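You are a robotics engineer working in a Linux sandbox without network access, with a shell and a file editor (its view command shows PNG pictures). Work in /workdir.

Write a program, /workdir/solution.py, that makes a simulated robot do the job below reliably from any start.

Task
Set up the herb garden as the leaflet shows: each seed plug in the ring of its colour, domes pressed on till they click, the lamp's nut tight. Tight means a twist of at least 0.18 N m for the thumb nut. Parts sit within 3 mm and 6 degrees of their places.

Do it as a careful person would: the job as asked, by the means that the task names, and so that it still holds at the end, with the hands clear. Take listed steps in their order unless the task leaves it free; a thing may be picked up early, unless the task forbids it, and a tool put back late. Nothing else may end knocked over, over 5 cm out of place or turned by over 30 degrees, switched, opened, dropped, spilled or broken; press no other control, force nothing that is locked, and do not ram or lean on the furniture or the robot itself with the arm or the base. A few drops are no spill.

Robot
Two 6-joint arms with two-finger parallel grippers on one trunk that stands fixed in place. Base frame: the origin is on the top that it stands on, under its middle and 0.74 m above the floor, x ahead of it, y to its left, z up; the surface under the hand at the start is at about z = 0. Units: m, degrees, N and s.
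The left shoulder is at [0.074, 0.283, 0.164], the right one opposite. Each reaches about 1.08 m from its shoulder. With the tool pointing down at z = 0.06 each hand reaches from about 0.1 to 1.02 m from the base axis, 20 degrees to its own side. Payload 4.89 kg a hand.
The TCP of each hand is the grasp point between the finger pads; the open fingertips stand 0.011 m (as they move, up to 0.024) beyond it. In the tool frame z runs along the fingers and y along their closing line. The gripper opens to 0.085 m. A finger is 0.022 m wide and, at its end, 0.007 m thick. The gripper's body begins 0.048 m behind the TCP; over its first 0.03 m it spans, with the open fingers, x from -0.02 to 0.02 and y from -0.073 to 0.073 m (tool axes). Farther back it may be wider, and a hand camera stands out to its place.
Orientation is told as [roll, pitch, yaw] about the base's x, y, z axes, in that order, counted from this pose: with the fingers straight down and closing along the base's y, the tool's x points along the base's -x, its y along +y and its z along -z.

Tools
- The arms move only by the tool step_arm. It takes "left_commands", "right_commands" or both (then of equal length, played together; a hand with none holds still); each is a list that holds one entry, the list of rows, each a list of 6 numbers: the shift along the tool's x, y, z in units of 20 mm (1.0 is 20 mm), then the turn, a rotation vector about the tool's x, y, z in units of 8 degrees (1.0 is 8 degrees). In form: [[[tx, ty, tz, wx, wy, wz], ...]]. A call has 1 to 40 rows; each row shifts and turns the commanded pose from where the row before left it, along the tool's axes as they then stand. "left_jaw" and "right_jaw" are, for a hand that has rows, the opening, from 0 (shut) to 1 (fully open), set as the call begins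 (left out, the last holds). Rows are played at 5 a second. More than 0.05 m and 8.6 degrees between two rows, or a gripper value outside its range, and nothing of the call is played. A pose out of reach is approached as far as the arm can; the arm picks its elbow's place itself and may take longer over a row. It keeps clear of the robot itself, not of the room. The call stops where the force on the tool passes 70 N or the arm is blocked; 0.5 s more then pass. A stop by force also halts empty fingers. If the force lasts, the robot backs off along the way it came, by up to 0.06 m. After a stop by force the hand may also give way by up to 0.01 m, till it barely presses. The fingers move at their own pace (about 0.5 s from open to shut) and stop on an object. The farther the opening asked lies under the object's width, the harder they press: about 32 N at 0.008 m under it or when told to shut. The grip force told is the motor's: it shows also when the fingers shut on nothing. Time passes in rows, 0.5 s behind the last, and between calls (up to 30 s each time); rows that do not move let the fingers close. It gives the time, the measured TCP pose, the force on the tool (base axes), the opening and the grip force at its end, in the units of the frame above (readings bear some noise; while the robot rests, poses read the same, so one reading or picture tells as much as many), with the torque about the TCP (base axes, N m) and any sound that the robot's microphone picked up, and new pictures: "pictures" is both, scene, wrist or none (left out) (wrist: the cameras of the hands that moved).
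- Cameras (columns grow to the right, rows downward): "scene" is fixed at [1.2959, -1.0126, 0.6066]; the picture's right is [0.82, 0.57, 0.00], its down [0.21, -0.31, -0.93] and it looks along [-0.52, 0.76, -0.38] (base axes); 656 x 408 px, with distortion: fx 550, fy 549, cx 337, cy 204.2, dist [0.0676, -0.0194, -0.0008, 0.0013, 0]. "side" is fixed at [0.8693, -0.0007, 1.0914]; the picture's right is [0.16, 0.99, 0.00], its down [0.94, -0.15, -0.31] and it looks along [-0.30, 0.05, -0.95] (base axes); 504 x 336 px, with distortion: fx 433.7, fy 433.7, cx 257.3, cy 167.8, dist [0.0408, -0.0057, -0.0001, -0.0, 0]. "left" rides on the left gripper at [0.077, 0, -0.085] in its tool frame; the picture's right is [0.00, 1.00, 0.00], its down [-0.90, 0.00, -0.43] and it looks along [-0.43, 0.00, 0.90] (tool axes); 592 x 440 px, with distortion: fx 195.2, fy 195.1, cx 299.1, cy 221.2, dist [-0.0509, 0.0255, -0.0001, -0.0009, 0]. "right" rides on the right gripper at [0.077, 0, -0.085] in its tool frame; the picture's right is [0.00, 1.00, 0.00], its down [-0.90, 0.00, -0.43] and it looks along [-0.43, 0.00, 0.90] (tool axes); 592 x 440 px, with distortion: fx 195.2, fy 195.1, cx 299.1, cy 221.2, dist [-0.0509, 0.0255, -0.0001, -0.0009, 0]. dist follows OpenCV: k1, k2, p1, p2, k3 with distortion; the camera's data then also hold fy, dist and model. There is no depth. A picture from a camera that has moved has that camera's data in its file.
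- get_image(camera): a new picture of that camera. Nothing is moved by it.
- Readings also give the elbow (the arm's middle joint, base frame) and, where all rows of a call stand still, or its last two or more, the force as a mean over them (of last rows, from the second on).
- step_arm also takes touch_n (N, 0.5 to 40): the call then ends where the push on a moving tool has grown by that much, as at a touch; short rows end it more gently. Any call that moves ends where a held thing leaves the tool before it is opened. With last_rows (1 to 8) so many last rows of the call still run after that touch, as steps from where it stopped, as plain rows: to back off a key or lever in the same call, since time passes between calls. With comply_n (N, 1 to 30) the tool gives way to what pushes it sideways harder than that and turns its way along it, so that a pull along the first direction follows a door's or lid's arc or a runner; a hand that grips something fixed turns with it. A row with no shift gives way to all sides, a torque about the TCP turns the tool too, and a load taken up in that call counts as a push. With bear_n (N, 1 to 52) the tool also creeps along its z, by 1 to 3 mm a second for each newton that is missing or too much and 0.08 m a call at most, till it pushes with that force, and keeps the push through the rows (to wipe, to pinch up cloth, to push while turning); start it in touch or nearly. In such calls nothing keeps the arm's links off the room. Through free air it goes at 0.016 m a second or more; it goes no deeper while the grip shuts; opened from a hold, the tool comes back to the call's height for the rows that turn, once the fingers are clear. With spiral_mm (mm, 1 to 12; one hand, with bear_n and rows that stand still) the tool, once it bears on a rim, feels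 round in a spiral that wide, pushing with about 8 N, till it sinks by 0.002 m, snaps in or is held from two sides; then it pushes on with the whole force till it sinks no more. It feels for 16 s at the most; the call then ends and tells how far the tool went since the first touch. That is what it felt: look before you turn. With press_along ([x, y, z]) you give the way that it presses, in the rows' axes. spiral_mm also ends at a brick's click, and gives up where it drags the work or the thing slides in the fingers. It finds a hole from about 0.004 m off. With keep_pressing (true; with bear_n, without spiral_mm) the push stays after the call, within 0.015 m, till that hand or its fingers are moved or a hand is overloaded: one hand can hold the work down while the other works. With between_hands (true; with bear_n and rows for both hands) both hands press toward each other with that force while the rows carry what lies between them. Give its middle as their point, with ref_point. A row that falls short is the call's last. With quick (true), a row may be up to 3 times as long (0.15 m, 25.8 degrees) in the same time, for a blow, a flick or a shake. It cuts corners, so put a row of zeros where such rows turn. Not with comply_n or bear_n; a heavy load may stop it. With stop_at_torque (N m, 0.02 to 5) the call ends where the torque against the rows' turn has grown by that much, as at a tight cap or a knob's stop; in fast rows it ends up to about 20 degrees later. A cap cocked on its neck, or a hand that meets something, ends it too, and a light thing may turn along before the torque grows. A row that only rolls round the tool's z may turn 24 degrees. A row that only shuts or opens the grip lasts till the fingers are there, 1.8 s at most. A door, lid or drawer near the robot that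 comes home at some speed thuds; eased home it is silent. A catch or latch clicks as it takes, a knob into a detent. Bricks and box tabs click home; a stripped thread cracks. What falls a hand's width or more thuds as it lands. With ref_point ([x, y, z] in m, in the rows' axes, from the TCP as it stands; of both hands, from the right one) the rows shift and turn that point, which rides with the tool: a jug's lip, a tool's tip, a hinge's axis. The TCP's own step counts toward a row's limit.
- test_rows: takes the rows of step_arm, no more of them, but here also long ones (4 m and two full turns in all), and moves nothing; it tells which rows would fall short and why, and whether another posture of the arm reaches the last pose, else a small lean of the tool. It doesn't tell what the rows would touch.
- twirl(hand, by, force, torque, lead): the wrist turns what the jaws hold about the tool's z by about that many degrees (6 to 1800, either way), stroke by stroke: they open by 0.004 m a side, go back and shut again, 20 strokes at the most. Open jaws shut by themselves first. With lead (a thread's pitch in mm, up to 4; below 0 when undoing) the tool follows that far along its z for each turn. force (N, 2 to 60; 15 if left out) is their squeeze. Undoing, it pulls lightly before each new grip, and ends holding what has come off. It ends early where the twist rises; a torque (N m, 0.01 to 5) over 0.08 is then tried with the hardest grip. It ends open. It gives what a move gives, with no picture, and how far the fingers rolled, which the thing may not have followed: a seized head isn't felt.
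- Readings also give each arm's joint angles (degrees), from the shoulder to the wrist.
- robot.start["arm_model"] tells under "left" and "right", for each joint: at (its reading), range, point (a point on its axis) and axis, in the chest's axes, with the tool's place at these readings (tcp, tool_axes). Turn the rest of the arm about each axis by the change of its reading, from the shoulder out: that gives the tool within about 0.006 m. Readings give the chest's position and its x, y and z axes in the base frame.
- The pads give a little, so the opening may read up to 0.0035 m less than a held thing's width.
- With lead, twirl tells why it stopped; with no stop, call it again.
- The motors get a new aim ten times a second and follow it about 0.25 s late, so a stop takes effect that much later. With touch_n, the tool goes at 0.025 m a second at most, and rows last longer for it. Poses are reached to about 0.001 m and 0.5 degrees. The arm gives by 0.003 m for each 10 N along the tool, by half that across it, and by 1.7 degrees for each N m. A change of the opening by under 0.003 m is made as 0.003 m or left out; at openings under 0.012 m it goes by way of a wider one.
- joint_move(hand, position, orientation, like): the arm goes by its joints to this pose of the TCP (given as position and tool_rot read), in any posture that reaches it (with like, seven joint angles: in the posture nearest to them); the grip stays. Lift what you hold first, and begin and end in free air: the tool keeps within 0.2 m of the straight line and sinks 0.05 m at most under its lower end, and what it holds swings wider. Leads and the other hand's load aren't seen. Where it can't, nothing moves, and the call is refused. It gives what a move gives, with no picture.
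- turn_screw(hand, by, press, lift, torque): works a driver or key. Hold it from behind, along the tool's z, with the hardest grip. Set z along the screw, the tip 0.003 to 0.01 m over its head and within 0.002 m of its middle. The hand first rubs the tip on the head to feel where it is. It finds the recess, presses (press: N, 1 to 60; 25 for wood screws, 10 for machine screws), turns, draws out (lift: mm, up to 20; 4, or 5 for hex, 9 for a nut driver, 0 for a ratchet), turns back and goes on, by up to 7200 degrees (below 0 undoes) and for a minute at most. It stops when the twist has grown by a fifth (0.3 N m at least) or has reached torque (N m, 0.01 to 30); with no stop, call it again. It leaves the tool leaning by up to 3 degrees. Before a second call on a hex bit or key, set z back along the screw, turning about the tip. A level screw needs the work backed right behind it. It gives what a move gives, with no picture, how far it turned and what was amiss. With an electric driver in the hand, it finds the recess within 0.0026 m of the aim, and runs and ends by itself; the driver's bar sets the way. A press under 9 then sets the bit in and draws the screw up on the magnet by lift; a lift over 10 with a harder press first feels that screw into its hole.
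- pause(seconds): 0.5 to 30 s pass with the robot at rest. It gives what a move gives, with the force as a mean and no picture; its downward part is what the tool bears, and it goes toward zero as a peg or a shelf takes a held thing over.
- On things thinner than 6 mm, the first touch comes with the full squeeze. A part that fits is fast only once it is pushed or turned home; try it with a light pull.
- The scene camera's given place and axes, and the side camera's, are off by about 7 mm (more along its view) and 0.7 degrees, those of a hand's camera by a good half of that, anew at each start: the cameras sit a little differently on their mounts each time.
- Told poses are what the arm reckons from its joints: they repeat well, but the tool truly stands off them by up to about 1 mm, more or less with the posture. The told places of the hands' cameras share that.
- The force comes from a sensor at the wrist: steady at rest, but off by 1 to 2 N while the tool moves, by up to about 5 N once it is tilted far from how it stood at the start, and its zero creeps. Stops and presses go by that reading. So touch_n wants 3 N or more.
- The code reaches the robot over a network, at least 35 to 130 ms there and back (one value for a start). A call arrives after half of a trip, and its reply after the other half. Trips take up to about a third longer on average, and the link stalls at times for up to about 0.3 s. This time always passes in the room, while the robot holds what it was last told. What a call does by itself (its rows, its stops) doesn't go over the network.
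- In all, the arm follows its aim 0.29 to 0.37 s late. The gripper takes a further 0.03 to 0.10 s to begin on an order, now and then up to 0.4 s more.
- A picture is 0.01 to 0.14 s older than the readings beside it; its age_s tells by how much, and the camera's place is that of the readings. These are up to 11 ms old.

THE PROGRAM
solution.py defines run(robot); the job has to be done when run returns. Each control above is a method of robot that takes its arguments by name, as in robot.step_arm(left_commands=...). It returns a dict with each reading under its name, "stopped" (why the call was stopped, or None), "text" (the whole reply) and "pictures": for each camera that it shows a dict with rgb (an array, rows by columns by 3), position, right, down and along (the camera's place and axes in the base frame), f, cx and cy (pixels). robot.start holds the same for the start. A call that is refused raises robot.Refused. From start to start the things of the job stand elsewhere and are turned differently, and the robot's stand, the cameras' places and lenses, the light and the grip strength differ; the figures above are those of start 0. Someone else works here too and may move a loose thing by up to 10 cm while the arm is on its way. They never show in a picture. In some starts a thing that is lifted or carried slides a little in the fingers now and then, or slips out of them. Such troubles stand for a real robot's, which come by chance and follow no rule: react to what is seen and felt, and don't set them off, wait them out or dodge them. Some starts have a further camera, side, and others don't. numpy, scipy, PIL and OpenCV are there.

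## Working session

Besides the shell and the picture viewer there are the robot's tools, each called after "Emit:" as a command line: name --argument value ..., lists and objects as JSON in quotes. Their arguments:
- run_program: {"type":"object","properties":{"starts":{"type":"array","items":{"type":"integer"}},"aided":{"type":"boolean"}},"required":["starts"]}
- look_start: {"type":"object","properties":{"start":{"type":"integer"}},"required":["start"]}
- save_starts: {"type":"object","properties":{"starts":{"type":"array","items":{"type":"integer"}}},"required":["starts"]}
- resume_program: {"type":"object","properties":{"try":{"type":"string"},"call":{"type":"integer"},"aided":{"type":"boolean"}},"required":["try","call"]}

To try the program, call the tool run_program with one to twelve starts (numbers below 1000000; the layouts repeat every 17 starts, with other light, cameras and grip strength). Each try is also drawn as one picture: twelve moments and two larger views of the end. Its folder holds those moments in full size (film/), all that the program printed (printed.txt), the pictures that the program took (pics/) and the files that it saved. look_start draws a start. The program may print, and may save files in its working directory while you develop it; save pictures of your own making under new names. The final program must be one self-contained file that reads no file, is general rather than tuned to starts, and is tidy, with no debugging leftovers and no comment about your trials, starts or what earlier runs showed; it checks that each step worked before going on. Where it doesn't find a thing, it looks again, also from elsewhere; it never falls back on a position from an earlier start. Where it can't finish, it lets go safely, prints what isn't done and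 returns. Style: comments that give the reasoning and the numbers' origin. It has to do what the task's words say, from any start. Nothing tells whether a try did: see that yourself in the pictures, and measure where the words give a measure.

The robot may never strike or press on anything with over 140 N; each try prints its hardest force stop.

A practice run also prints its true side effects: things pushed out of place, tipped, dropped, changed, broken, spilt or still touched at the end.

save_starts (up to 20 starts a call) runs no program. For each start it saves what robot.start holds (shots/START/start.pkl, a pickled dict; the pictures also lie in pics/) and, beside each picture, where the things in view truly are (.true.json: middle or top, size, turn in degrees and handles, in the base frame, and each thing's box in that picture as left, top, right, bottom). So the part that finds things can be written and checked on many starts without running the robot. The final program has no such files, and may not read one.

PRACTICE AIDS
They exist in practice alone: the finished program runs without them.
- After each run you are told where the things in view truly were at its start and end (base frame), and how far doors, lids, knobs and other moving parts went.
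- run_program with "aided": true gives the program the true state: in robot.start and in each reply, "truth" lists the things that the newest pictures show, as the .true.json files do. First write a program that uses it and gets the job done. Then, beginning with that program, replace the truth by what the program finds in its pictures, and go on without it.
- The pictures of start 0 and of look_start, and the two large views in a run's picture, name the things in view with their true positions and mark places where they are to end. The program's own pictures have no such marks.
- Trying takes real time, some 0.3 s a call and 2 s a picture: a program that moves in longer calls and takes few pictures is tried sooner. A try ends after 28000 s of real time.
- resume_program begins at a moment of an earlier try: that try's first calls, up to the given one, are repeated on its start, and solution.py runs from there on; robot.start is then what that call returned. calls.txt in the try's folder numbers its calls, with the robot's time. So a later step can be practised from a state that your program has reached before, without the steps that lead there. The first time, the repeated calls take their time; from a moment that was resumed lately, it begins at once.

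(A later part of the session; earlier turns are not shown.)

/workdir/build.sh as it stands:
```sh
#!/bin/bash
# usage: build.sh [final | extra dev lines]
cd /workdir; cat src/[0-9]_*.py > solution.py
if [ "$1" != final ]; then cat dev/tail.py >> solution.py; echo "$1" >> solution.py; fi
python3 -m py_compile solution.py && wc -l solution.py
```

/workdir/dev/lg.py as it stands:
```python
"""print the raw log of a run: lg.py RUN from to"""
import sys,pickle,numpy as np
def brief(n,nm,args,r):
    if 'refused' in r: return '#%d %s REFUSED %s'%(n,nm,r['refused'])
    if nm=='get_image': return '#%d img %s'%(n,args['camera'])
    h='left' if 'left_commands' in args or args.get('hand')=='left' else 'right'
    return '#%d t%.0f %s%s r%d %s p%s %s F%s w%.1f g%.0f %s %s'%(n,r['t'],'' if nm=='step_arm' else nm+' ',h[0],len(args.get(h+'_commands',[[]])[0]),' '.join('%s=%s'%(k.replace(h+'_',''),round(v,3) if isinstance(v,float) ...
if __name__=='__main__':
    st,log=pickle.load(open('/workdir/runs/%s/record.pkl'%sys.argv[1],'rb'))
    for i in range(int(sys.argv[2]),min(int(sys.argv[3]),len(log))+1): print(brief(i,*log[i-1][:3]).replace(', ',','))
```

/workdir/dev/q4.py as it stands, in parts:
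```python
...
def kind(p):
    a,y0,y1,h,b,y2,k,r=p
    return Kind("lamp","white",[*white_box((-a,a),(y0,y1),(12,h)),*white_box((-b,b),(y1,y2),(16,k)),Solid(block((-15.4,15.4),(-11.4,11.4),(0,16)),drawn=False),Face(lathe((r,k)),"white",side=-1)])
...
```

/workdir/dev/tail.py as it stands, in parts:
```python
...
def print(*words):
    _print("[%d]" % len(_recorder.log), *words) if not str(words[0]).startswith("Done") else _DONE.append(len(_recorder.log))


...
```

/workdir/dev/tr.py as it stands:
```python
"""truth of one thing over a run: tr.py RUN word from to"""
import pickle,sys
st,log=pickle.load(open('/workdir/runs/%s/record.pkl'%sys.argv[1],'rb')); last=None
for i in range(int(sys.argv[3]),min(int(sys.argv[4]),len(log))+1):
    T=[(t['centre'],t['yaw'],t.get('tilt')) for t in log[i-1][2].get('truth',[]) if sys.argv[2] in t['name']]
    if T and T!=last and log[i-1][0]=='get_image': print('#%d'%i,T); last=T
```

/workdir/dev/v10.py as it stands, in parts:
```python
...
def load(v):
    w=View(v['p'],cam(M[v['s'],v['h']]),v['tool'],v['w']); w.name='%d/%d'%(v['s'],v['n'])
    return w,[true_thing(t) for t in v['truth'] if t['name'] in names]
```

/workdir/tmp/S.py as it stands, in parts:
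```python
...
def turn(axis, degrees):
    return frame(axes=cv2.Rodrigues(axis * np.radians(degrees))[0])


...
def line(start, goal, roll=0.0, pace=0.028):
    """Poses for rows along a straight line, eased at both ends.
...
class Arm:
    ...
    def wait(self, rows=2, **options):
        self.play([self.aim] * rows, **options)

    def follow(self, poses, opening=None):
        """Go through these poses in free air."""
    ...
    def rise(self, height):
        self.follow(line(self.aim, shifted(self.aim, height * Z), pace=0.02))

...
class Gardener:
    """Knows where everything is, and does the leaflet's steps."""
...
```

View /workdir/tmp/a.png

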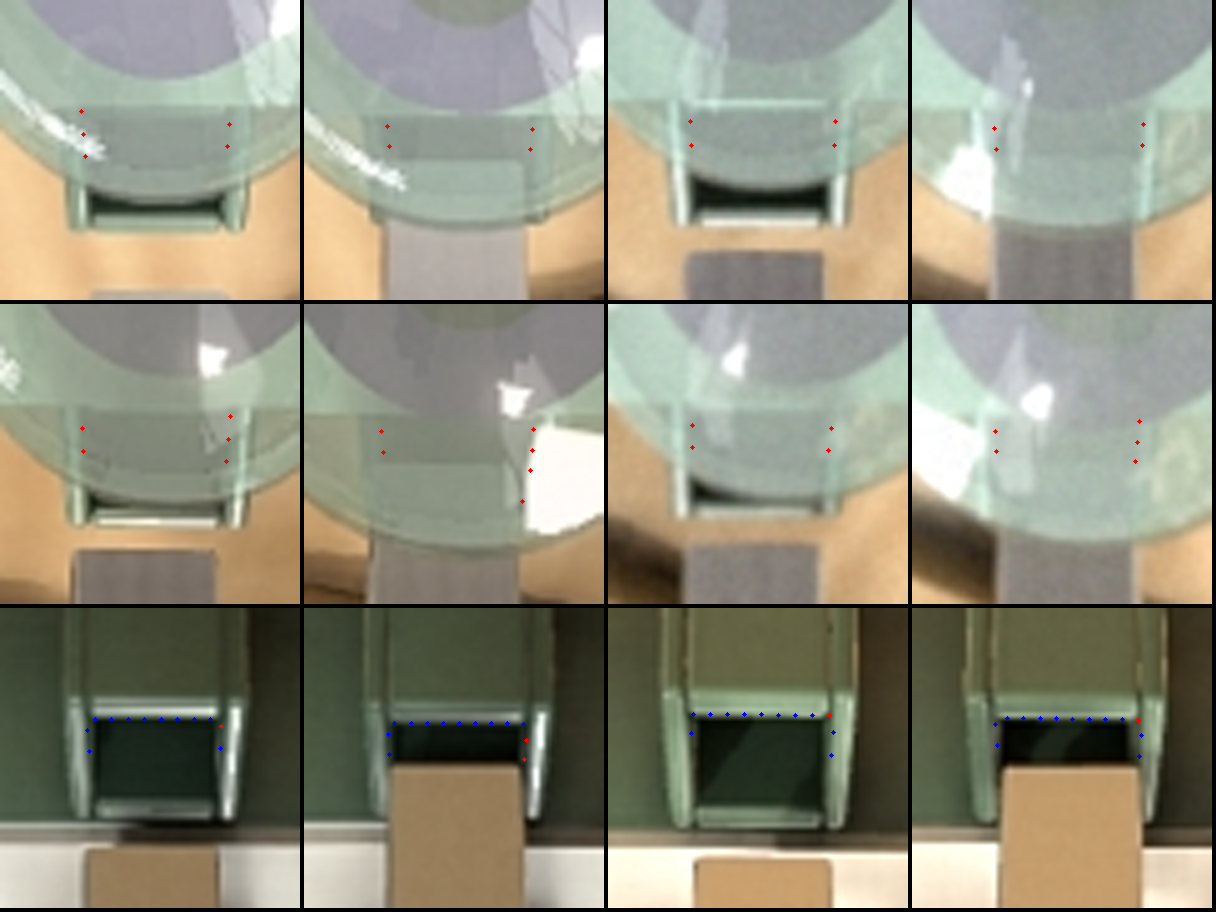

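```bash
cd /workdir/dev; grep -H "not in the fingers" ../runs/*/printed.txt; python3 - <<'E'
import pickle,glob,os
from lg import brief
for d in sorted(glob.glob('/workdir/runs/01[2-5]_*/record.pkl')):
    st,log=pickle.load(open(d,'rb'))
    for i,l in enumerate(log):
        if 'left the tool' in (l[2].get('stopped') or ''):
            print(d.split('/')[-2]); 
            for k in (i-1,i): print('   ',brief(k+1,*log[k][:3]).replace(', ',',')[:190])
E
```

```text
../runs/011_start4/printed.txt:The post has to be tried again: the post is not in the fingers.
../runs/014_start9/printed.txt:[457] The post has to be tried again: the post is not in the fingers.
014_start9
    #456 t962 l r4 jaw=0.0 p[552.2,313.7,34.4] [-1.2,36.6,83.3] F[-1.8,-1.8,0.4] w22.1 g36  
    #457 t964 l r36  p[552.5,312.9,188.5] [-1.2,36.5,83.3] F[-1.8,-1.7,-1.6] w0.0 g28 stopped in row 7 (left hand): the held thing left the tool;  
```

```bash
cd /workdir/dev; python3 lg.py 014_start9 450 462 | cut -c1-200; python3 tr.py 014_start9 post 440 490; cat ../runs/014_start9/printed.txt; python3 - <<'E'
import pickle
st,log=pickle.load(open('/workdir/runs/014_start9/record.pkl','rb'))
print(log[456][2]['text'][:400]); print([t for t in log[456][2]['truth'] if 'post' in t['name']]); print([round(r[0]**2+r[2]**2,2)**.5*20 for r in log[456][1]['left_commands'][0][:10]])
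E
```

```text
#450 t953 l r10 jaw=0.376 p[559.0,375.0,129.9] [-1.2,36.6,83.3] F[-1.7,-1.9,-0.7] w32.0 g0  
#451 img left
#452 t955 l r9  p[552.0,313.7,62.1] [-1.2,36.6,83.3] F[-1.6,-1.3,0.2] w32.0 g0  
#453 img left
#454 t957 l r3  p[552.0,313.7,62.2] [-1.2,36.6,83.3] F[-1.9,-1.7,0.2] w32.0 g0  
#455 t960 l r12 touch_n=4 p[552.2,313.7,34.4] [-1.2,36.6,83.3] F[-1.7,-1.4,0.4] w32.0 g0  
#456 t962 l r4 jaw=0.0 p[552.2,313.7,34.4] [-1.2,36.6,83.3] F[-1.8,-1.8,0.4] w22.1 g36  
#457 t964 l r36  p[552.5,312.9,188.5] [-1.2,36.5,83.3] F[-1.8,-1.7,-1.6] w0.0 g28 stopped in row 7 (left hand): the held thing left the tool;  
#458 t966 l r3 jaw=1.0 p[552.6,313.0,188.6] [-1.1,36.6,83.3] F[-1.8,-1.8,-1.5] w85.1 g0  
#459 t971 l r22 jaw=1.0 p[589.3,236.5,240.5] [0.0,-0.2,0.1] F[-1.9,0.9,-0.4] w85.1 g0  
#460 img left
#461 t974 l r7 jaw=1.0 p[589.0,315.6,240.4] [0.0,-0.2,0.1] F[-1.5,0.8,-0.2] w85.1 g0  
#462 img left
#451 [([0.547, 0.277, 0.022], 174.0, 90)]
#460 [([0.551, 0.278, 0.022], 174.0, 90)]
#471 [([0.484, -0.088, 0.212], 157.0, 2)]
#473 [([0.484, -0.087, 0.192], 157.0, 3)]
#481 [([0.482, -0.09, 0.193], 157.0, 2)]
#489 [([0.482, -0.091, 0.192], 157.0, 2)]
[163] The orange basket has to be tried again: the basket does not go in.
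[173] The orange basket has to be tried again: the basket was not where it had been seen.
[376] The post has to be tried again: the post does not go in.
[445] The post has to be tried again: the post does not go in.
[457] The post has to be tried again: the post is not in the fingers.
[589] The herb garden is set up.
[589] calls 589 cpu 158 wall 1941
[589] steps ended at [65, 82, 100, 190, 210, 229, 247, 268, 288, 308, 530, 549, 574]
t: 964.1
left_position: [0.5525, 0.3129, 0.1885]
left_tool_rot: [-1.2, 36.5, 83.3]
left_ft_force: [-1.8, -1.7, -1.6]
left_moment: [0.08, -0.17, 0.11]
left_width: 0.0
left_finger_force: 28.5
left_joint angles: [-19.5, 5.5, 0.0, 111.0, 99.6, 57.1, 59.2]
left_elbow: [0.101, 0.4272, 0.5869]
right_position: [0.3513, -0.4011, 0.3791]
right_tool_rot: [0.0, -0.1, 0.3]
right_ft_force: [-1.6, -0.1, -0.9]
ri
[{'name': 'lamp post', 'centre': [0.551, 0.278, 0.022], 'size': [0.022, 0.014, 0.227], 'yaw': 174.0, 'tilt': 90, 'foot_top_z': [0.015, 0.029]}]
[6.6332495807108, 17.663521732655695, 26.30589287593181, 32.55764119219941, 36.27671429443411, 37.52332607858744, 36.27671429443411, 32.55764119219941, 26.30589287593181, 17.663521732655695]
```

```bash
cd /workdir/dev; cat > mkhook.py <<'E'
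import pickle,sys
plan=eval(sys.argv[1])
table={tuple(round(float(x),4) for x in pickle.load(open(f'/workdir/shots/{s}/start.pkl','rb'))['left_position']):v for s,v in plan.items()}
print('''
_DROPS = %r
_take = Gardener.take
def _dropping(self, part, grasp):
    _take(self, part, grasp)
    todo = _DROPS.get(tuple(round(float(x), 4) for x in self.robot.start["left_position"]), {})
    if part.kind.name in todo:
        height, tilt = todo.pop(part.kind.name)
        arm = grasp.arm
        arm.rise(height)
        arm.follow(line(arm.aim, arm.aim @ turn(Y, tilt)))
        print("test drop of the", part.kind.name, height, tilt)
        for jaw in (min(1, (grasp.width + 0.012) / 0.085), arm.asked / 0.085):
            self.robot.step_arm(**{arm.side + "_commands": [[[0] * 6] * 3], arm.side + "_jaw": jaw})
        arm.wait(1)
Gardener.take = _dropping
TRIES = 5
''' % table)
E
cd ..; ./build.sh "$(python3 dev/mkhook.py "{1000:{'deck':(.03,0),'nut':(.1,0)},1001:{'basket':(.06,35),'lamp':(.03,0)},1002:{'basket':(.12,0),'post':(.1,0)},1003:{'green plug':(.05,30),'dome':(.1,0)},1004:{'purple plug':(.1,0),'dome':(.07,45)},1005:{'orange plug':(.05,-30),'nut':(.07,45)},1006:{'basket':(.06,-30),'lamp':(.1,0)},1007:{'deck':(.1,0),'purple plug':(.04,30)},1008:{'green plug':(.15,0),'post':(.05,10)}}")"
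```

```text
1794 solution.py
```

Emit:
run_program --starts '[17,23,24,1000,1001,1002,1003,1004,1005,1006,1007,1008]' --aided true

```text
start 17: the program ran to its end; ended at 913 s after 330 calls; force stops 0; side effects: none; picture: runs/020_start17/film.png
truly, at the start (base frame, m): herb tank middle [0.515, -0.074, 0.038], turned 7.0 degrees; planting deck middle [0.44, -0.315, 0.016], turned 90.0 degrees; net basket middle [0.537, -0.405, 0.035], turned 90.0 degrees; basil seed plug middle [0.636, 0.336, 0.04], turned 89.0 degrees; net basket middle [0.537, -0.315, 0.035], turned 90.0 degrees; chive seed plug middle [0.634, 0.201, 0.04], turned 89.0 degrees; net basket middle [0.537, -0.225, 0.035], turned 90.0 degrees; catnip seed plug middle [0.635, 0.268, 0.04], turned 89.0 degrees; lamp post middle [0.566, 0.303, 0.022], turned 179.0 degrees; grow lamp middle [0.465, 0.305, 0.019], turned 89.0 degrees; clear dome middle [0.613, -0.405, 0.023], turned 90.0 degrees; clear dome middle [0.613, -0.315, 0.023], turned 90.0 degrees; clear dome middle [0.613, -0.225, 0.023], turned 90.0 degrees; thumb nut middle [0.638, 0.401, 0.013], turned 89.0 degrees; herb garden tray middle [0.544, 0.303, 0.009], turned 89.0 degrees; herb garden tray middle [0.515, -0.315, 0.008], turned 90.0 degrees
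truly, at the end (base frame, m): herb tank middle [0.515, -0.074, 0.038], turned 7.0 degrees; planting deck middle [0.517, -0.085, 0.079], turned 7.0 degrees; net basket middle [0.437, -0.087, 0.074], turned 128.0 degrees; basil seed plug middle [0.437, -0.087, 0.083], turned 53.0 degrees; net basket middle [0.517, -0.079, 0.074], turned 122.0 degrees; chive seed plug middle [0.517, -0.08, 0.083], turned 65.0 degrees; net basket middle [0.596, -0.07, 0.074], turned 96.0 degrees; catnip seed plug middle [0.596, -0.07, 0.083], turned 63.0 degrees; lamp post middle [0.509, -0.02, 0.139], turned 7.0 degrees; grow lamp middle [0.512, -0.053, 0.228], turned 5.0 degrees; clear dome middle [0.437, -0.087, 0.116], turned 126.0 degrees; clear dome middle [0.517, -0.079, 0.116], turned 114.0 degrees; clear dome middle [0.596, -0.07, 0.116], turned 112.0 degrees; thumb nut middle [0.509, -0.022, 0.246], turned 14.0 degrees; herb garden leaflet middle [0.226, -0.1, 0.133], turned 96.0 degrees; herb garden tray middle [0.515, -0.315, 0.008], turned 90.0 degrees
[330] The herb garden is set up.
[330] calls 330 cpu 110 wall 1450
[330] steps ended at [68, 85, 104, 121, 139, 158, 176, 196, 217, 237, 266, 291, 316]

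start 23: the program ran to its end; ended at 926 s after 335 calls; force stops 0; side effects: none; picture: runs/020_start23/film.png
truly, at the start (base frame, m): herb tank middle [0.518, -0.066, 0.038], turned -152.0 degrees; planting deck middle [0.45, -0.376, 0.016], turned 90.0 degrees; net basket middle [0.548, -0.466, 0.035], turned 90.0 degrees; basil seed plug middle [0.612, 0.289, 0.04], turned 90.0 degrees; net basket middle [0.547, -0.376, 0.035], turned 90.0 degrees; chive seed plug middle [0.612, 0.154, 0.04], turned 90.0 degrees; net basket middle [0.547, -0.286, 0.035], turned 90.0 degrees; catnip seed plug middle [0.612, 0.221, 0.04], turned 90.0 degrees; lamp post middle [0.542, 0.255, 0.022], turned 180.0 degrees; grow lamp middle [0.442, 0.254, 0.019], turned 90.0 degrees; clear dome middle [0.624, -0.465, 0.023], turned 90.0 degrees; clear dome middle [0.623, -0.376, 0.023], turned 90.0 degrees; clear dome middle [0.623, -0.286, 0.023], turned 90.0 degrees; thumb nut middle [0.612, 0.354, 0.013], turned 90.0 degrees; herb garden tray middle [0.52, 0.254, 0.009], turned 90.0 degrees; herb garden tray middle [0.525, -0.376, 0.008], turned 90.0 degrees
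truly, at the end (base frame, m): herb tank middle [0.518, -0.066, 0.038], turned -153.0 degrees; planting deck middle [0.513, -0.056, 0.079], turned -152.0 degrees; net basket middle [0.517, -0.06, 0.074], turned 132.0 degrees; basil seed plug middle [0.586, -0.024, 0.083], turned 58.0 degrees; net basket middle [0.587, -0.023, 0.074], turned 132.0 degrees; chive seed plug middle [0.517, -0.061, 0.083], turned 70.0 degrees; net basket middle [0.445, -0.098, 0.074], turned 115.0 degrees; catnip seed plug middle [0.446, -0.099, 0.083], turned 55.0 degrees; lamp post middle [0.542, -0.114, 0.139], turned 27.0 degrees; grow lamp middle [0.527, -0.085, 0.228], turned -154.0 degrees; clear dome middle [0.587, -0.023, 0.116], turned 133.0 degrees; clear dome middle [0.517, -0.06, 0.116], turned 120.0 degrees; clear dome middle [0.445, -0.098, 0.116], turned 116.0 degrees; thumb nut middle [0.541, -0.114, 0.246], turned 21.0 degrees; herb garden tray middle [0.525, -0.376, 0.008], turned 90.0 degrees; herb garden tray middle [0.52, 0.254, 0.009], turned 90.0 degrees
[335] The herb garden is set up.
[335] calls 335 cpu 98 wall 1531
[335] steps ended at [66, 83, 102, 121, 139, 157, 175, 196, 215, 244, 275, 294, 321]

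start 24: the program ran to its end; ended at 996 s after 417 calls; force stops 0; side effects: none; picture: runs/020_start24/film.png
truly, at the start (base frame, m): herb tank middle [0.548, -0.097, 0.038], turned 16.0 degrees; planting deck middle [0.44, -0.395, 0.016], turned 85.0 degrees; net basket middle [0.529, -0.492, 0.035], turned 85.0 degrees; basil seed plug middle [0.618, 0.212, 0.04], turned 84.0 degrees; net basket middle [0.536, -0.402, 0.035], turned 85.0 degrees; chive seed plug middle [0.604, 0.077, 0.04], turned 84.0 degrees; net basket middle [0.544, -0.313, 0.035], turned 85.0 degrees; catnip seed plug middle [0.611, 0.144, 0.04], turned 84.0 degrees; lamp post middle [0.545, 0.185, 0.022], turned 174.0 degrees; grow lamp middle [0.445, 0.195, 0.019], turned 84.0 degrees; clear dome middle [0.605, -0.498, 0.023], turned 85.0 degrees; clear dome middle [0.612, -0.409, 0.023], turned 85.0 degrees; clear dome middle [0.619, -0.319, 0.023], turned 85.0 degrees; thumb nut middle [0.625, 0.276, 0.013], turned 84.0 degrees; herb garden tray middle [0.523, 0.186, 0.009], turned 84.0 degrees; herb garden tray middle [0.515, -0.401, 0.008], turned 85.0 degrees
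truly, at the end (base frame, m): herb tank middle [0.547, -0.096, 0.038], turned 15.0 degrees; planting deck middle [0.551, -0.107, 0.079], turned 15.0 degrees; net basket middle [0.55, -0.101, 0.074], turned 137.0 degrees; basil seed plug middle [0.473, -0.122, 0.083], turned 38.0 degrees; net basket middle [0.473, -0.122, 0.074], turned 119.0 degrees; chive seed plug middle [0.55, -0.101, 0.083], turned 75.0 degrees; net basket middle [0.627, -0.08, 0.074], turned 99.0 degrees; catnip seed plug middle [0.627, -0.08, 0.083], turned 72.0 degrees; lamp post middle [0.533, -0.043, 0.139], turned 15.0 degrees; grow lamp middle [0.443, 0.196, 0.019], turned 84.0 degrees; clear dome middle [0.55, -0.101, 0.116], turned 124.0 degrees; clear dome middle [0.473, -0.122, 0.116], turned 115.0 degrees; clear dome middle [0.627, -0.08, 0.116], turned 102.0 degrees; thumb nut middle [0.625, 0.276, 0.013], turned 84.0 degrees; herb garden tray middle [0.515, -0.401, 0.008], turned 85.0 degrees
[321] The lamp has to be tried again: the tank is not to be seen.
[340] The lamp has to be tried again: the tank is not to be seen.
[361] The lamp has to be tried again: the tank is not to be seen.
[380] The lamp has to be tried again: the tank is not to be seen.
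[399] The lamp has to be tried again: the tank is not to be seen.
[403] Gave up: the lamp could not be fitted.
[417] Not done: lamp, thumb nut.
[417] calls 417 cpu 120 wall 1459
[417] steps ended at [68, 87, 105, 122, 140, 157, 176, 198, 217, 237, 305]

start 1000: the program ran to its end; ended at 1036 s after 383 calls; force stops 0; side effects: none; picture: runs/020_start1000/film.png
truly, at the start (base frame, m): herb tank middle [0.546, -0.012, 0.038], turned -47.0 degrees; planting deck middle [0.449, -0.319, 0.016], turned 89.0 degrees; net basket middle [0.545, -0.41, 0.035], turned 89.0 degrees; basil seed plug middle [0.607, 0.33, 0.04], turned 90.0 degrees; net basket middle [0.546, -0.32, 0.035], turned 89.0 degrees; chive seed plug middle [0.607, 0.195, 0.04], turned 90.0 degrees; net basket middle [0.547, -0.231, 0.035], turned 89.0 degrees; catnip seed plug middle [0.607, 0.262, 0.04], turned 90.0 degrees; lamp post middle [0.537, 0.296, 0.022], turned -180.0 degrees; grow lamp middle [0.436, 0.295, 0.019], turned 90.0 degrees; clear dome middle [0.621, -0.411, 0.023], turned 89.0 degrees; clear dome middle [0.622, -0.321, 0.023], turned 89.0 degrees; clear dome middle [0.623, -0.232, 0.023], turned 89.0 degrees; thumb nut middle [0.607, 0.395, 0.013], turned 90.0 degrees; herb garden tray middle [0.515, 0.295, 0.009], turned 90.0 degrees; herb garden tray middle [0.524, -0.32, 0.008], turned 89.0 degrees
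truly, at the end (base frame, m): herb tank middle [0.546, -0.012, 0.038], turned -47.0 degrees; planting deck middle [0.537, -0.02, 0.079], turned -47.0 degrees; net basket middle [0.487, 0.042, 0.074], turned 132.0 degrees; basil seed plug middle [0.488, 0.042, 0.083], turned 62.0 degrees; net basket middle [0.542, -0.015, 0.074], turned 131.0 degrees; chive seed plug middle [0.542, -0.016, 0.083], turned 63.0 degrees; net basket middle [0.597, -0.074, 0.074], turned 86.0 degrees; catnip seed plug middle [0.598, -0.074, 0.083], turned 59.0 degrees; lamp post middle [0.585, 0.025, 0.139], turned -47.0 degrees; grow lamp middle [0.561, 0.003, 0.228], turned -48.0 degrees; clear dome middle [0.487, 0.042, 0.116], turned 145.0 degrees; clear dome middle [0.542, -0.015, 0.116], turned 116.0 degrees; clear dome middle [0.597, -0.074, 0.116], turned 102.0 degrees; thumb nut middle [0.584, 0.024, 0.246], turned 38.0 degrees; herb garden tray middle [0.524, -0.32, 0.008], turned 89.0 degrees; herb garden tray middle [0.515, 0.295, 0.009], turned 90.0 degrees
[56] test drop of the deck 0.03 0
[59] The deck has to be tried again: the deck is not in the fingers.
[126] The orange basket has to be tried again: the basket was not where it had been seen.
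[152] The green plug has to be tried again: the nut was not where it had been seen.
[333] test drop of the nut 0.1 0
[334]    # 334 ['heard: thud']
[336] The thumb nut has to be tried again: the nut is not in the fingers.
[383] The herb garden is set up.
[383] calls 383 cpu 116 wall 1590
[383] steps ended at [81, 98, 118, 145, 169, 186, 203, 228, 249, 271, 302, 321, 369]

start 1001: the program ran to its end; ended at 994 s after 345 calls; force stops 0; side effects: none; picture: runs/020_start1001/film.png
truly, at the start (base frame, m): herb tank middle [0.521, -0.013, 0.038], turned 88.0 degrees; planting deck middle [0.451, -0.332, 0.016], turned 94.0 degrees; net basket middle [0.555, -0.414, 0.035], turned 94.0 degrees; basil seed plug middle [0.61, 0.361, 0.04], turned 87.0 degrees; net basket middle [0.548, -0.325, 0.035], turned 94.0 degrees; chive seed plug middle [0.603, 0.227, 0.04], turned 87.0 degrees; net basket middle [0.541, -0.235, 0.035], turned 94.0 degrees; catnip seed plug middle [0.607, 0.294, 0.04], turned 87.0 degrees; lamp post middle [0.539, 0.331, 0.022], turned 177.0 degrees; grow lamp middle [0.438, 0.336, 0.019], turned 87.0 degrees; clear dome middle [0.631, -0.408, 0.023], turned 94.0 degrees; clear dome middle [0.624, -0.319, 0.023], turned 94.0 degrees; clear dome middle [0.617, -0.229, 0.023], turned 94.0 degrees; thumb nut middle [0.614, 0.426, 0.013], turned 87.0 degrees; herb garden tray middle [0.517, 0.331, 0.009], turned 87.0 degrees; herb garden tray middle [0.526, -0.326, 0.008], turned 94.0 degrees
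truly, at the end (base frame, m): herb tank middle [0.521, -0.013, 0.038], turned 88.0 degrees; planting deck middle [0.533, -0.014, 0.079], turned 88.0 degrees; net basket middle [0.529, 0.067, 0.074], turned -137.0 degrees; basil seed plug middle [0.525, -0.094, 0.083], turned 40.0 degrees; net basket middle [0.525, -0.094, 0.074], turned 119.0 degrees; chive seed plug middle [0.527, -0.013, 0.083], turned 52.0 degrees; net basket middle [0.527, -0.013, 0.074], turned 122.0 degrees; catnip seed plug middle [0.529, 0.067, 0.083], turned 69.0 degrees; lamp post middle [0.467, -0.012, 0.139], turned -92.0 degrees; grow lamp middle [0.499, -0.013, 0.228], turned 87.0 degrees; clear dome middle [0.525, -0.094, 0.116], turned 135.0 degrees; clear dome middle [0.527, -0.013, 0.116], turned 127.0 degrees; clear dome middle [0.529, 0.067, 0.116], turned 119.0 degrees; thumb nut middle [0.468, -0.012, 0.246], turned 34.0 degrees; herb garden leaflet middle [0.228, -0.105, 0.133], turned 96.0 degrees; herb garden tray middle [0.526, -0.326, 0.008], turned 94.0 degrees
[73] test drop of the basket 0.06 35
[76] The green basket has to be tried again: the basket is not in the fingers.
[281] test drop of the lamp 0.03 0
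[282]    # 282 ['heard: thud']
[284] The lamp has to be tried again: the lamp is not in the fingers.
[345] The herb garden is set up.
[345] calls 345 cpu 107 wall 1511
[345] steps ended at [64, 98, 116, 133, 151, 169, 186, 208, 229, 249, 271, 306, 331]

start 1002: the program ran to its end; ended at 988 s after 364 calls; force stops 0; side effects: none; picture: runs/020_start1002/film.png
truly, at the start (base frame, m): herb tank middle [0.524, -0.069, 0.038], turned 8.0 degrees; planting deck middle [0.432, -0.401, 0.016], turned 90.0 degrees; net basket middle [0.529, -0.491, 0.035], turned 90.0 degrees; basil seed plug middle [0.605, 0.271, 0.04], turned 88.0 degrees; net basket middle [0.529, -0.401, 0.035], turned 90.0 degrees; chive seed plug middle [0.6, 0.136, 0.04], turned 88.0 degrees; net basket middle [0.529, -0.311, 0.035], turned 90.0 degrees; catnip seed plug middle [0.603, 0.203, 0.04], turned 88.0 degrees; lamp post middle [0.534, 0.239, 0.022], turned 178.0 degrees; grow lamp middle [0.433, 0.242, 0.019], turned 88.0 degrees; clear dome middle [0.605, -0.491, 0.023], turned 90.0 degrees; clear dome middle [0.605, -0.401, 0.023], turned 90.0 degrees; clear dome middle [0.605, -0.311, 0.023], turned 90.0 degrees; thumb nut middle [0.607, 0.336, 0.013], turned 88.0 degrees; herb garden tray middle [0.507, -0.401, 0.008], turned 90.0 degrees; herb garden tray middle [0.512, 0.239, 0.009], turned 88.0 degrees
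truly, at the end (base frame, m): herb tank middle [0.524, -0.069, 0.038], turned 8.0 degrees; planting deck middle [0.526, -0.081, 0.079], turned 8.0 degrees; net basket middle [0.526, -0.075, 0.074], turned 145.0 degrees; basil seed plug middle [0.446, -0.086, 0.083], turned 58.0 degrees; net basket middle [0.446, -0.086, 0.074], turned 129.0 degrees; chive seed plug middle [0.526, -0.075, 0.083], turned 68.0 degrees; net basket middle [0.604, -0.064, 0.074], turned 112.0 degrees; catnip seed plug middle [0.605, -0.065, 0.083], turned 66.0 degrees; lamp post middle [0.516, -0.016, 0.139], turned 8.0 degrees; grow lamp middle [0.521, -0.048, 0.228], turned 7.0 degrees; clear dome middle [0.526, -0.075, 0.116], turned 129.0 degrees; clear dome middle [0.446, -0.086, 0.116], turned 130.0 degrees; clear dome middle [0.604, -0.064, 0.116], turned 110.0 degrees; thumb nut middle [0.517, -0.017, 0.246], turned 32.0 degrees; herb garden tray middle [0.507, -0.401, 0.008], turned 90.0 degrees; herb garden tray middle [0.512, 0.239, 0.009], turned 88.0 degrees
[77] test drop of the basket 0.12 0
[78]    # 78 ['heard: thud']
[80] The green basket has to be tried again: the basket is not in the fingers.
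[268] test drop of the post 0.1 0
[269]    # 269 ['heard: thud']
[271] The post has to be tried again: the post is not in the fingers.
[364] The herb garden is set up.
[364] calls 364 cpu 108 wall 1512
[364] steps ended at [68, 103, 120, 137, 155, 173, 193, 215, 238, 258, 307, 326, 349]

start 1003: the program ran to its end; ended at 986 s after 354 calls; force stops 0; side effects: none; picture: runs/020_start1003/film.png
truly, at the start (base frame, m): herb tank middle [0.515, -0.074, 0.038], turned 7.0 degrees; planting deck middle [0.44, -0.315, 0.016], turned 90.0 degrees; net basket middle [0.537, -0.405, 0.035], turned 90.0 degrees; basil seed plug middle [0.636, 0.336, 0.04], turned 89.0 degrees; net basket middle [0.537, -0.315, 0.035], turned 90.0 degrees; chive seed plug middle [0.634, 0.201, 0.04], turned 89.0 degrees; net basket middle [0.537, -0.225, 0.035], turned 90.0 degrees; catnip seed plug middle [0.635, 0.268, 0.04], turned 89.0 degrees; lamp post middle [0.566, 0.303, 0.022], turned 179.0 degrees; grow lamp middle [0.465, 0.305, 0.019], turned 89.0 degrees; clear dome middle [0.613, -0.405, 0.023], turned 90.0 degrees; clear dome middle [0.613, -0.315, 0.023], turned 90.0 degrees; clear dome middle [0.613, -0.225, 0.023], turned 90.0 degrees; thumb nut middle [0.638, 0.401, 0.013], turned 89.0 degrees; herb garden tray middle [0.515, -0.315, 0.008], turned 90.0 degrees; herb garden tray middle [0.544, 0.303, 0.009], turned 89.0 degrees
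truly, at the end (base frame, m): herb tank middle [0.515, -0.074, 0.038], turned 7.0 degrees; planting deck middle [0.517, -0.085, 0.079], turned 7.0 degrees; net basket middle [0.437, -0.087, 0.074], turned 138.0 degrees; basil seed plug middle [0.436, -0.087, 0.083], turned 56.0 degrees; net basket middle [0.516, -0.078, 0.074], turned 114.0 degrees; chive seed plug middle [0.517, -0.078, 0.083], turned 63.0 degrees; net basket middle [0.596, -0.069, 0.074], turned 97.0 degrees; catnip seed plug middle [0.597, -0.069, 0.083], turned 58.0 degrees; lamp post middle [0.509, -0.021, 0.139], turned 7.0 degrees; grow lamp middle [0.512, -0.053, 0.228], turned 5.0 degrees; clear dome middle [0.437, -0.087, 0.116], turned 126.0 degrees; clear dome middle [0.516, -0.078, 0.116], turned 112.0 degrees; clear dome middle [0.596, -0.069, 0.116], turned 97.0 degrees; thumb nut middle [0.509, -0.022, 0.246], turned 21.0 degrees; herb garden leaflet middle [0.226, -0.1, 0.133], turned 96.0 degrees; herb garden tray middle [0.515, -0.315, 0.008], turned 90.0 degrees
[130] test drop of the green plug 0.05 30
[133] The green plug has to be tried again: the green plug is not in the fingers.
[202] test drop of the dome 0.1 0
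[203]    # 203 ['heard: thud']
[205] The green dome has to be tried again: the dome is not in the fingers.
[354] The herb garden is set up.
[354] calls 354 cpu 126 wall 1532
[354] steps ended at [65, 84, 103, 120, 155, 173, 192, 229, 253, 272, 296, 315, 340]

start 1004: the program ran to its end; ended at 1338 s after 575 calls; force stops 0; side effects: none; picture: runs/020_start1004/film.png
truly, at the start (base frame, m): herb tank middle [0.528, -0.111, 0.038], turned 166.0 degrees; planting deck middle [0.448, -0.426, 0.016], turned 96.0 degrees; net basket middle [0.554, -0.504, 0.035], turned 96.0 degrees; basil seed plug middle [0.629, 0.232, 0.04], turned 91.0 degrees; net basket middle [0.544, -0.415, 0.035], turned 96.0 degrees; chive seed plug middle [0.631, 0.097, 0.04], turned 91.0 degrees; net basket middle [0.535, -0.326, 0.035], turned 96.0 degrees; catnip seed plug middle [0.63, 0.164, 0.04], turned 91.0 degrees; lamp post middle [0.56, 0.197, 0.022], turned -179.0 degrees; grow lamp middle [0.459, 0.196, 0.019], turned 91.0 degrees; clear dome middle [0.63, -0.496, 0.023], turned 96.0 degrees; clear dome middle [0.62, -0.407, 0.023], turned 96.0 degrees; clear dome middle [0.61, -0.318, 0.023], turned 96.0 degrees; thumb nut middle [0.629, 0.297, 0.013], turned 91.0 degrees; herb garden tray middle [0.538, 0.196, 0.009], turned 91.0 degrees; herb garden tray middle [0.523, -0.417, 0.008], turned 96.0 degrees
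truly, at the end (base frame, m): herb tank middle [0.528, -0.112, 0.038], turned 166.0 degrees; planting deck middle [0.532, -0.1, 0.079], turned 166.0 degrees; net basket middle [0.531, -0.106, 0.074], turned 133.0 degrees; basil seed plug middle [0.609, -0.126, 0.083], turned 62.0 degrees; net basket middle [0.609, -0.126, 0.074], turned 120.0 degrees; chive seed plug middle [0.531, -0.106, 0.083], turned 73.0 degrees; net basket middle [0.453, -0.085, 0.074], turned 129.0 degrees; catnip seed plug middle [0.453, -0.086, 0.083], turned 57.0 degrees; lamp post middle [0.515, -0.164, 0.139], turned 166.0 degrees; grow lamp middle [0.523, -0.133, 0.228], turned 165.0 degrees; clear dome middle [0.609, -0.126, 0.116], turned 140.0 degrees; clear dome middle [0.453, -0.085, 0.116], turned -179.0 degrees; clear dome middle [0.531, -0.106, 0.116], turned 123.0 degrees; thumb nut middle [0.515, -0.163, 0.246], turned 26.0 degrees; herb garden tray middle [0.523, -0.417, 0.008], turned 96.0 degrees; green shorts middle [0.286, -0.712, 0.036], its own corners (two of the hem, then the upper outer ends) [[0.246, -0.76, 0.005], [0.356, -0.741, 0.005], [0.373, -0.763, 0.03], [0.243, -0.803, 0.009]], the middle of its top edge [0.371, -0.72, 0.049], 19% lying open
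[151] test drop of the purple plug 0.1 0
[152]    # 152 ['heard: thud']
[154] The purple plug has to be tried again: the purple plug is not in the fingers.
[205] test drop of the dome 0.07 45
[208] The green dome has to be tried again: the dome is not in the fingers.
[363] The green dome has to be tried again: the dome is not to be felt.
[370]    # 370 ['heard: thud']
[575] The herb garden is set up.
[575] calls 575 cpu 136 wall 2232
[575] steps ended at [68, 85, 102, 120, 141, 176, 193, 391, 416, 453, 518, 535, 560]

start 1005: the program ran to its end; ended at 418 s after 161 calls; force stops 0; side effects: none; picture: runs/020_start1005/film.png
truly, at the start (base frame, m): herb tank middle [0.463, -0.093, 0.038], turned -33.0 degrees; planting deck middle [0.386, -0.408, 0.016], turned 89.0 degrees; net basket middle [0.481, -0.5, 0.035], turned 89.0 degrees; basil seed plug middle [0.568, 0.238, 0.04], turned 87.0 degrees; net basket middle [0.483, -0.41, 0.035], turned 89.0 degrees; chive seed plug middle [0.56, 0.103, 0.04], turned 87.0 degrees; net basket middle [0.486, -0.321, 0.035], turned 89.0 degrees; catnip seed plug middle [0.564, 0.17, 0.04], turned 87.0 degrees; lamp post middle [0.496, 0.207, 0.022], turned 177.0 degrees; grow lamp middle [0.396, 0.213, 0.019], turned 87.0 degrees; clear dome middle [0.557, -0.502, 0.023], turned 89.0 degrees; clear dome middle [0.559, -0.412, 0.023], turned 89.0 degrees; clear dome middle [0.562, -0.323, 0.023], turned 89.0 degrees; thumb nut middle [0.572, 0.303, 0.013], turned 87.0 degrees; herb garden tray middle [0.474, 0.208, 0.009], turned 87.0 degrees; herb garden tray middle [0.461, -0.41, 0.008], turned 89.0 degrees
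truly, at the end (base frame, m): herb tank middle [0.463, -0.093, 0.038], turned -33.0 degrees; planting deck middle [0.457, -0.103, 0.079], turned -33.0 degrees; net basket middle [0.529, -0.14, 0.074], turned 132.0 degrees; basil seed plug middle [0.394, -0.056, 0.083], turned 53.0 degrees; net basket middle [0.46, -0.098, 0.074], turned 127.0 degrees; chive seed plug middle [0.461, -0.097, 0.083], turned 68.0 degrees; net basket middle [0.393, -0.056, 0.074], turned 122.0 degrees; catnip seed plug middle [0.546, 0.175, 0.022], turned 77.0 degrees; lamp post middle [0.496, 0.207, 0.022], turned 177.0 degrees; grow lamp middle [0.396, 0.213, 0.019], turned 87.0 degrees; clear dome middle [0.557, -0.502, 0.023], turned 89.0 degrees; clear dome middle [0.559, -0.412, 0.023], turned 89.0 degrees; clear dome middle [0.562, -0.323, 0.023], turned 89.0 degrees; thumb nut middle [0.572, 0.303, 0.013], turned 87.0 degrees; herb garden tray middle [0.461, -0.41, 0.008], turned 89.0 degrees; herb garden tray middle [0.474, 0.208, 0.009], turned 87.0 degrees
[152] test drop of the orange plug 0.05 -30
[155] The orange plug has to be tried again: the orange plug is not in the fingers.
[160] The orange plug has to be tried again: the orange plug could not be taken as it lay.
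[160] The orange plug has to be tried again: the orange plug could not be taken as it lay.
[160] The orange plug has to be tried again: the orange plug could not be taken as it lay.
[160] The orange plug has to be tried again: the orange plug could not be taken as it lay.
[160] Gave up: the orange plug could not be fitted.
[161] Not done: orange plug, green dome, purple dome, orange dome, post, lamp, thumb nut.
[161] calls 161 cpu 128 wall 698
[161] steps ended at [53, 70, 89, 106, 125, 143]

start 1006: the program ran to its end; ended at 445 s after 177 calls; force stops 1, the hardest at 174 N; side effects: none; picture: runs/020_start1006/film.png
truly, at the start (base frame, m): herb tank middle [0.512, -0.121, 0.038], turned 90.0 degrees; planting deck middle [0.435, -0.43, 0.016], turned 92.0 degrees; net basket middle [0.535, -0.517, 0.035], turned 92.0 degrees; basil seed plug middle [0.618, 0.244, 0.04], turned 89.0 degrees; net basket middle [0.532, -0.428, 0.035], turned 92.0 degrees; chive seed plug middle [0.615, 0.109, 0.04], turned 89.0 degrees; net basket middle [0.529, -0.338, 0.035], turned 92.0 degrees; catnip seed plug middle [0.616, 0.176, 0.04], turned 89.0 degrees; lamp post middle [0.547, 0.211, 0.022], turned 179.0 degrees; grow lamp middle [0.447, 0.212, 0.019], turned 89.0 degrees; clear dome middle [0.611, -0.515, 0.023], turned 92.0 degrees; clear dome middle [0.608, -0.425, 0.023], turned 92.0 degrees; clear dome middle [0.605, -0.336, 0.023], turned 92.0 degrees; thumb nut middle [0.619, 0.309, 0.013], turned 89.0 degrees; herb garden tray middle [0.51, -0.428, 0.008], turned 92.0 degrees; herb garden tray middle [0.525, 0.211, 0.009], turned 89.0 degrees
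truly, at the end (base frame, m): herb tank middle [0.526, -0.136, 0.038], turned 94.0 degrees; planting deck middle [0.528, -0.123, 0.086], turned 86.0 degrees; net basket middle [0.522, -0.123, 0.081], turned 101.0 degrees; basil seed plug middle [0.618, 0.244, 0.04], turned 89.0 degrees; net basket middle [0.511, -0.422, 0.027], turned 78.0 degrees; chive seed plug middle [0.615, 0.109, 0.04], turned 89.0 degrees; net basket middle [0.516, -0.202, 0.081], turned 108.0 degrees; catnip seed plug middle [0.616, 0.176, 0.04], turned 89.0 degrees; lamp post middle [0.547, 0.211, 0.022], turned 179.0 degrees; grow lamp middle [0.447, 0.212, 0.019], turned 89.0 degrees; clear dome middle [0.611, -0.515, 0.023], turned 92.0 degrees; clear dome middle [0.608, -0.425, 0.023], turned 92.0 degrees; clear dome middle [0.605, -0.336, 0.023], turned 92.0 degrees; thumb nut middle [0.619, 0.309, 0.013], turned 89.0 degrees; herb garden leaflet middle [0.221, -0.135, 0.133], turned 82.0 degrees; herb garden tray middle [0.51, -0.428, 0.008], turned 92.0 degrees
[77] test drop of the basket 0.06 -30
[80] The green basket has to be tried again: the basket is not in the fingers.
[110] The green basket has to be tried again: the green basket is not to be seen in its seat.
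[148] The purple basket has to be tried again: the tank is not to be seen.
[155] The purple basket has to be tried again: the left arm finds no free way.
[164] The orange basket has to be tried again: the left arm finds no free way.
[164] The orange basket has to be tried again: the left arm finds no free way.
[164] The orange basket has to be tried again: the left arm finds no free way.
[164] The orange basket has to be tried again: the left arm finds no free way.
[164] The orange basket has to be tried again: the left arm finds no free way.
[164] Gave up: the orange basket could not be fitted.
[177] Not done: orange basket, green plug, purple plug, orange plug, green dome, purple dome, orange dome, post, lamp, thumb nut.
[177] calls 177 cpu 60 wall 587
[177] steps ended at [66, 116, 163]

start 1007: the program ran to its end; ended at 904 s after 331 calls; force stops 0; side effects: none; picture: runs/020_start1007/film.png
truly, at the start (base frame, m): herb tank middle [0.532, -0.113, 0.038], turned -158.0 degrees; planting deck middle [0.454, -0.406, 0.016], turned 83.0 degrees; net basket middle [0.538, -0.507, 0.035], turned 83.0 degrees; basil seed plug middle [0.633, 0.264, 0.04], turned 88.0 degrees; net basket middle [0.55, -0.418, 0.035], turned 83.0 degrees; chive seed plug middle [0.628, 0.129, 0.04], turned 88.0 degrees; net basket middle [0.561, -0.329, 0.035], turned 83.0 degrees; catnip seed plug middle [0.631, 0.196, 0.04], turned 88.0 degrees; lamp post middle [0.562, 0.233, 0.022], turned 178.0 degrees; grow lamp middle [0.462, 0.236, 0.019], turned 88.0 degrees; clear dome middle [0.614, -0.517, 0.023], turned 83.0 degrees; clear dome middle [0.625, -0.428, 0.023], turned 83.0 degrees; clear dome middle [0.637, -0.339, 0.023], turned 83.0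 degrees; thumb nut middle [0.636, 0.329, 0.013], turned 88.0 degrees; herb garden tray middle [0.528, -0.415, 0.008], turned 83.0 degrees; herb garden tray middle [0.54, 0.233, 0.009], turned 88.0 degrees
truly, at the end (base frame, m): herb tank middle [0.532, -0.113, 0.038], turned -158.0 degrees; planting deck middle [0.528, -0.102, 0.079], turned -158.0 degrees; net basket middle [0.531, -0.107, 0.074], turned 134.0 degrees; basil seed plug middle [0.605, -0.076, 0.083], turned 51.0 degrees; net basket middle [0.604, -0.076, 0.074], turned 119.0 degrees; chive seed plug middle [0.531, -0.107, 0.083], turned 68.0 degrees; net basket middle [0.457, -0.137, 0.074], turned 100.0 degrees; catnip seed plug middle [0.457, -0.138, 0.083], turned 49.0 degrees; lamp post middle [0.552, -0.163, 0.139], turned 22.0 degrees; grow lamp middle [0.54, -0.134, 0.228], turned -158.0 degrees; clear dome middle [0.457, -0.137, 0.116], turned 133.0 degrees; clear dome middle [0.604, -0.076, 0.116], turned 121.0 degrees; clear dome middle [0.531, -0.107, 0.116], turned 117.0 degrees; thumb nut middle [0.552, -0.162, 0.246], turned 32.0 degrees; herb garden tray middle [0.528, -0.415, 0.008], turned 83.0 degrees; green shorts middle [0.286, -0.712, 0.036], its own corners (two of the hem, then the upper outer ends) [[0.246, -0.76, 0.005], [0.356, -0.74, 0.005], [0.373, -0.763, 0.03], [0.243, -0.803, 0.009]], the middle of its top edge [0.371, -0.72, 0.049], 19% lying open
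[44] test drop of the deck 0.1 0
[45]    # 45 ['heard: thud']
[47] The deck has to be tried again: the deck is not in the fingers.
[151] test drop of the purple plug 0.04 30
[154] The purple plug has to be tried again: the purple plug is not in the fingers.
[331] The herb garden is set up.
[331] calls 331 cpu 106 wall 1413
[331] steps ended at [71, 88, 105, 124, 142, 178, 195, 216, 236, 255, 286, 305, 330]

start 1008: the program ran to its end; ended at 991 s after 356 calls; force stops 0; side effects: none; picture: runs/020_start1008/film.png
truly, at the start (base frame, m): herb tank middle [0.518, -0.142, 0.038], turned 7.0 degrees; planting deck middle [0.433, -0.432, 0.016], turned 92.0 degrees; net basket middle [0.533, -0.519, 0.035], turned 92.0 degrees; basil seed plug middle [0.634, 0.262, 0.04], turned 90.0 degrees; net basket middle [0.53, -0.429, 0.035], turned 92.0 degrees; chive seed plug middle [0.635, 0.127, 0.04], turned 90.0 degrees; net basket middle [0.527, -0.34, 0.035], turned 92.0 degrees; catnip seed plug middle [0.634, 0.194, 0.04], turned 90.0 degrees; lamp post middle [0.564, 0.227, 0.022], turned -180.0 degrees; grow lamp middle [0.464, 0.227, 0.019], turned 90.0 degrees; clear dome middle [0.609, -0.516, 0.023], turned 92.0 degrees; clear dome middle [0.606, -0.427, 0.023], turned 92.0 degrees; clear dome middle [0.603, -0.337, 0.023], turned 92.0 degrees; thumb nut middle [0.634, 0.327, 0.013], turned 90.0 degrees; herb garden tray middle [0.542, 0.227, 0.009], turned 90.0 degrees; herb garden tray middle [0.508, -0.43, 0.008], turned 92.0 degrees
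truly, at the end (base frame, m): herb tank middle [0.518, -0.142, 0.038], turned 7.0 degrees; planting deck middle [0.519, -0.153, 0.079], turned 7.0 degrees; net basket middle [0.598, -0.137, 0.074], turned 131.0 degrees; basil seed plug middle [0.44, -0.157, 0.083], turned 61.0 degrees; net basket middle [0.44, -0.157, 0.074], turned 127.0 degrees; chive seed plug middle [0.519, -0.147, 0.083], turned 66.0 degrees; net basket middle [0.52, -0.147, 0.074], turned 112.0 degrees; catnip seed plug middle [0.599, -0.137, 0.083], turned 65.0 degrees; lamp post middle [0.511, -0.088, 0.139], turned 7.0 degrees; grow lamp middle [0.515, -0.12, 0.228], turned 6.0 degrees; clear dome middle [0.598, -0.137, 0.116], turned 128.0 degrees; clear dome middle [0.44, -0.157, 0.116], turned 127.0 degrees; clear dome middle [0.52, -0.147, 0.116], turned 115.0 degrees; thumb nut middle [0.511, -0.089, 0.246], turned 35.0 degrees; herb garden leaflet middle [0.208, -0.144, 0.133], turned 96.0 degrees; herb garden tray middle [0.508, -0.43, 0.008], turned 92.0 degrees
[127] test drop of the green plug 0.15 0
[128]    # 128 ['heard: thud']
[130] The green plug has to be tried again: the green plug is not in the fingers.
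[198] The green dome has to be tried again: the dome was not where it had been seen.
[265] The post has to be tried again: the post is not in the fingers.
[356] The herb garden is set up.
[356] calls 356 cpu 111 wall 1500
[356] steps ended at [66, 83, 100, 117, 152, 171, 189, 218, 238, 256, 292, 310, 342]
```

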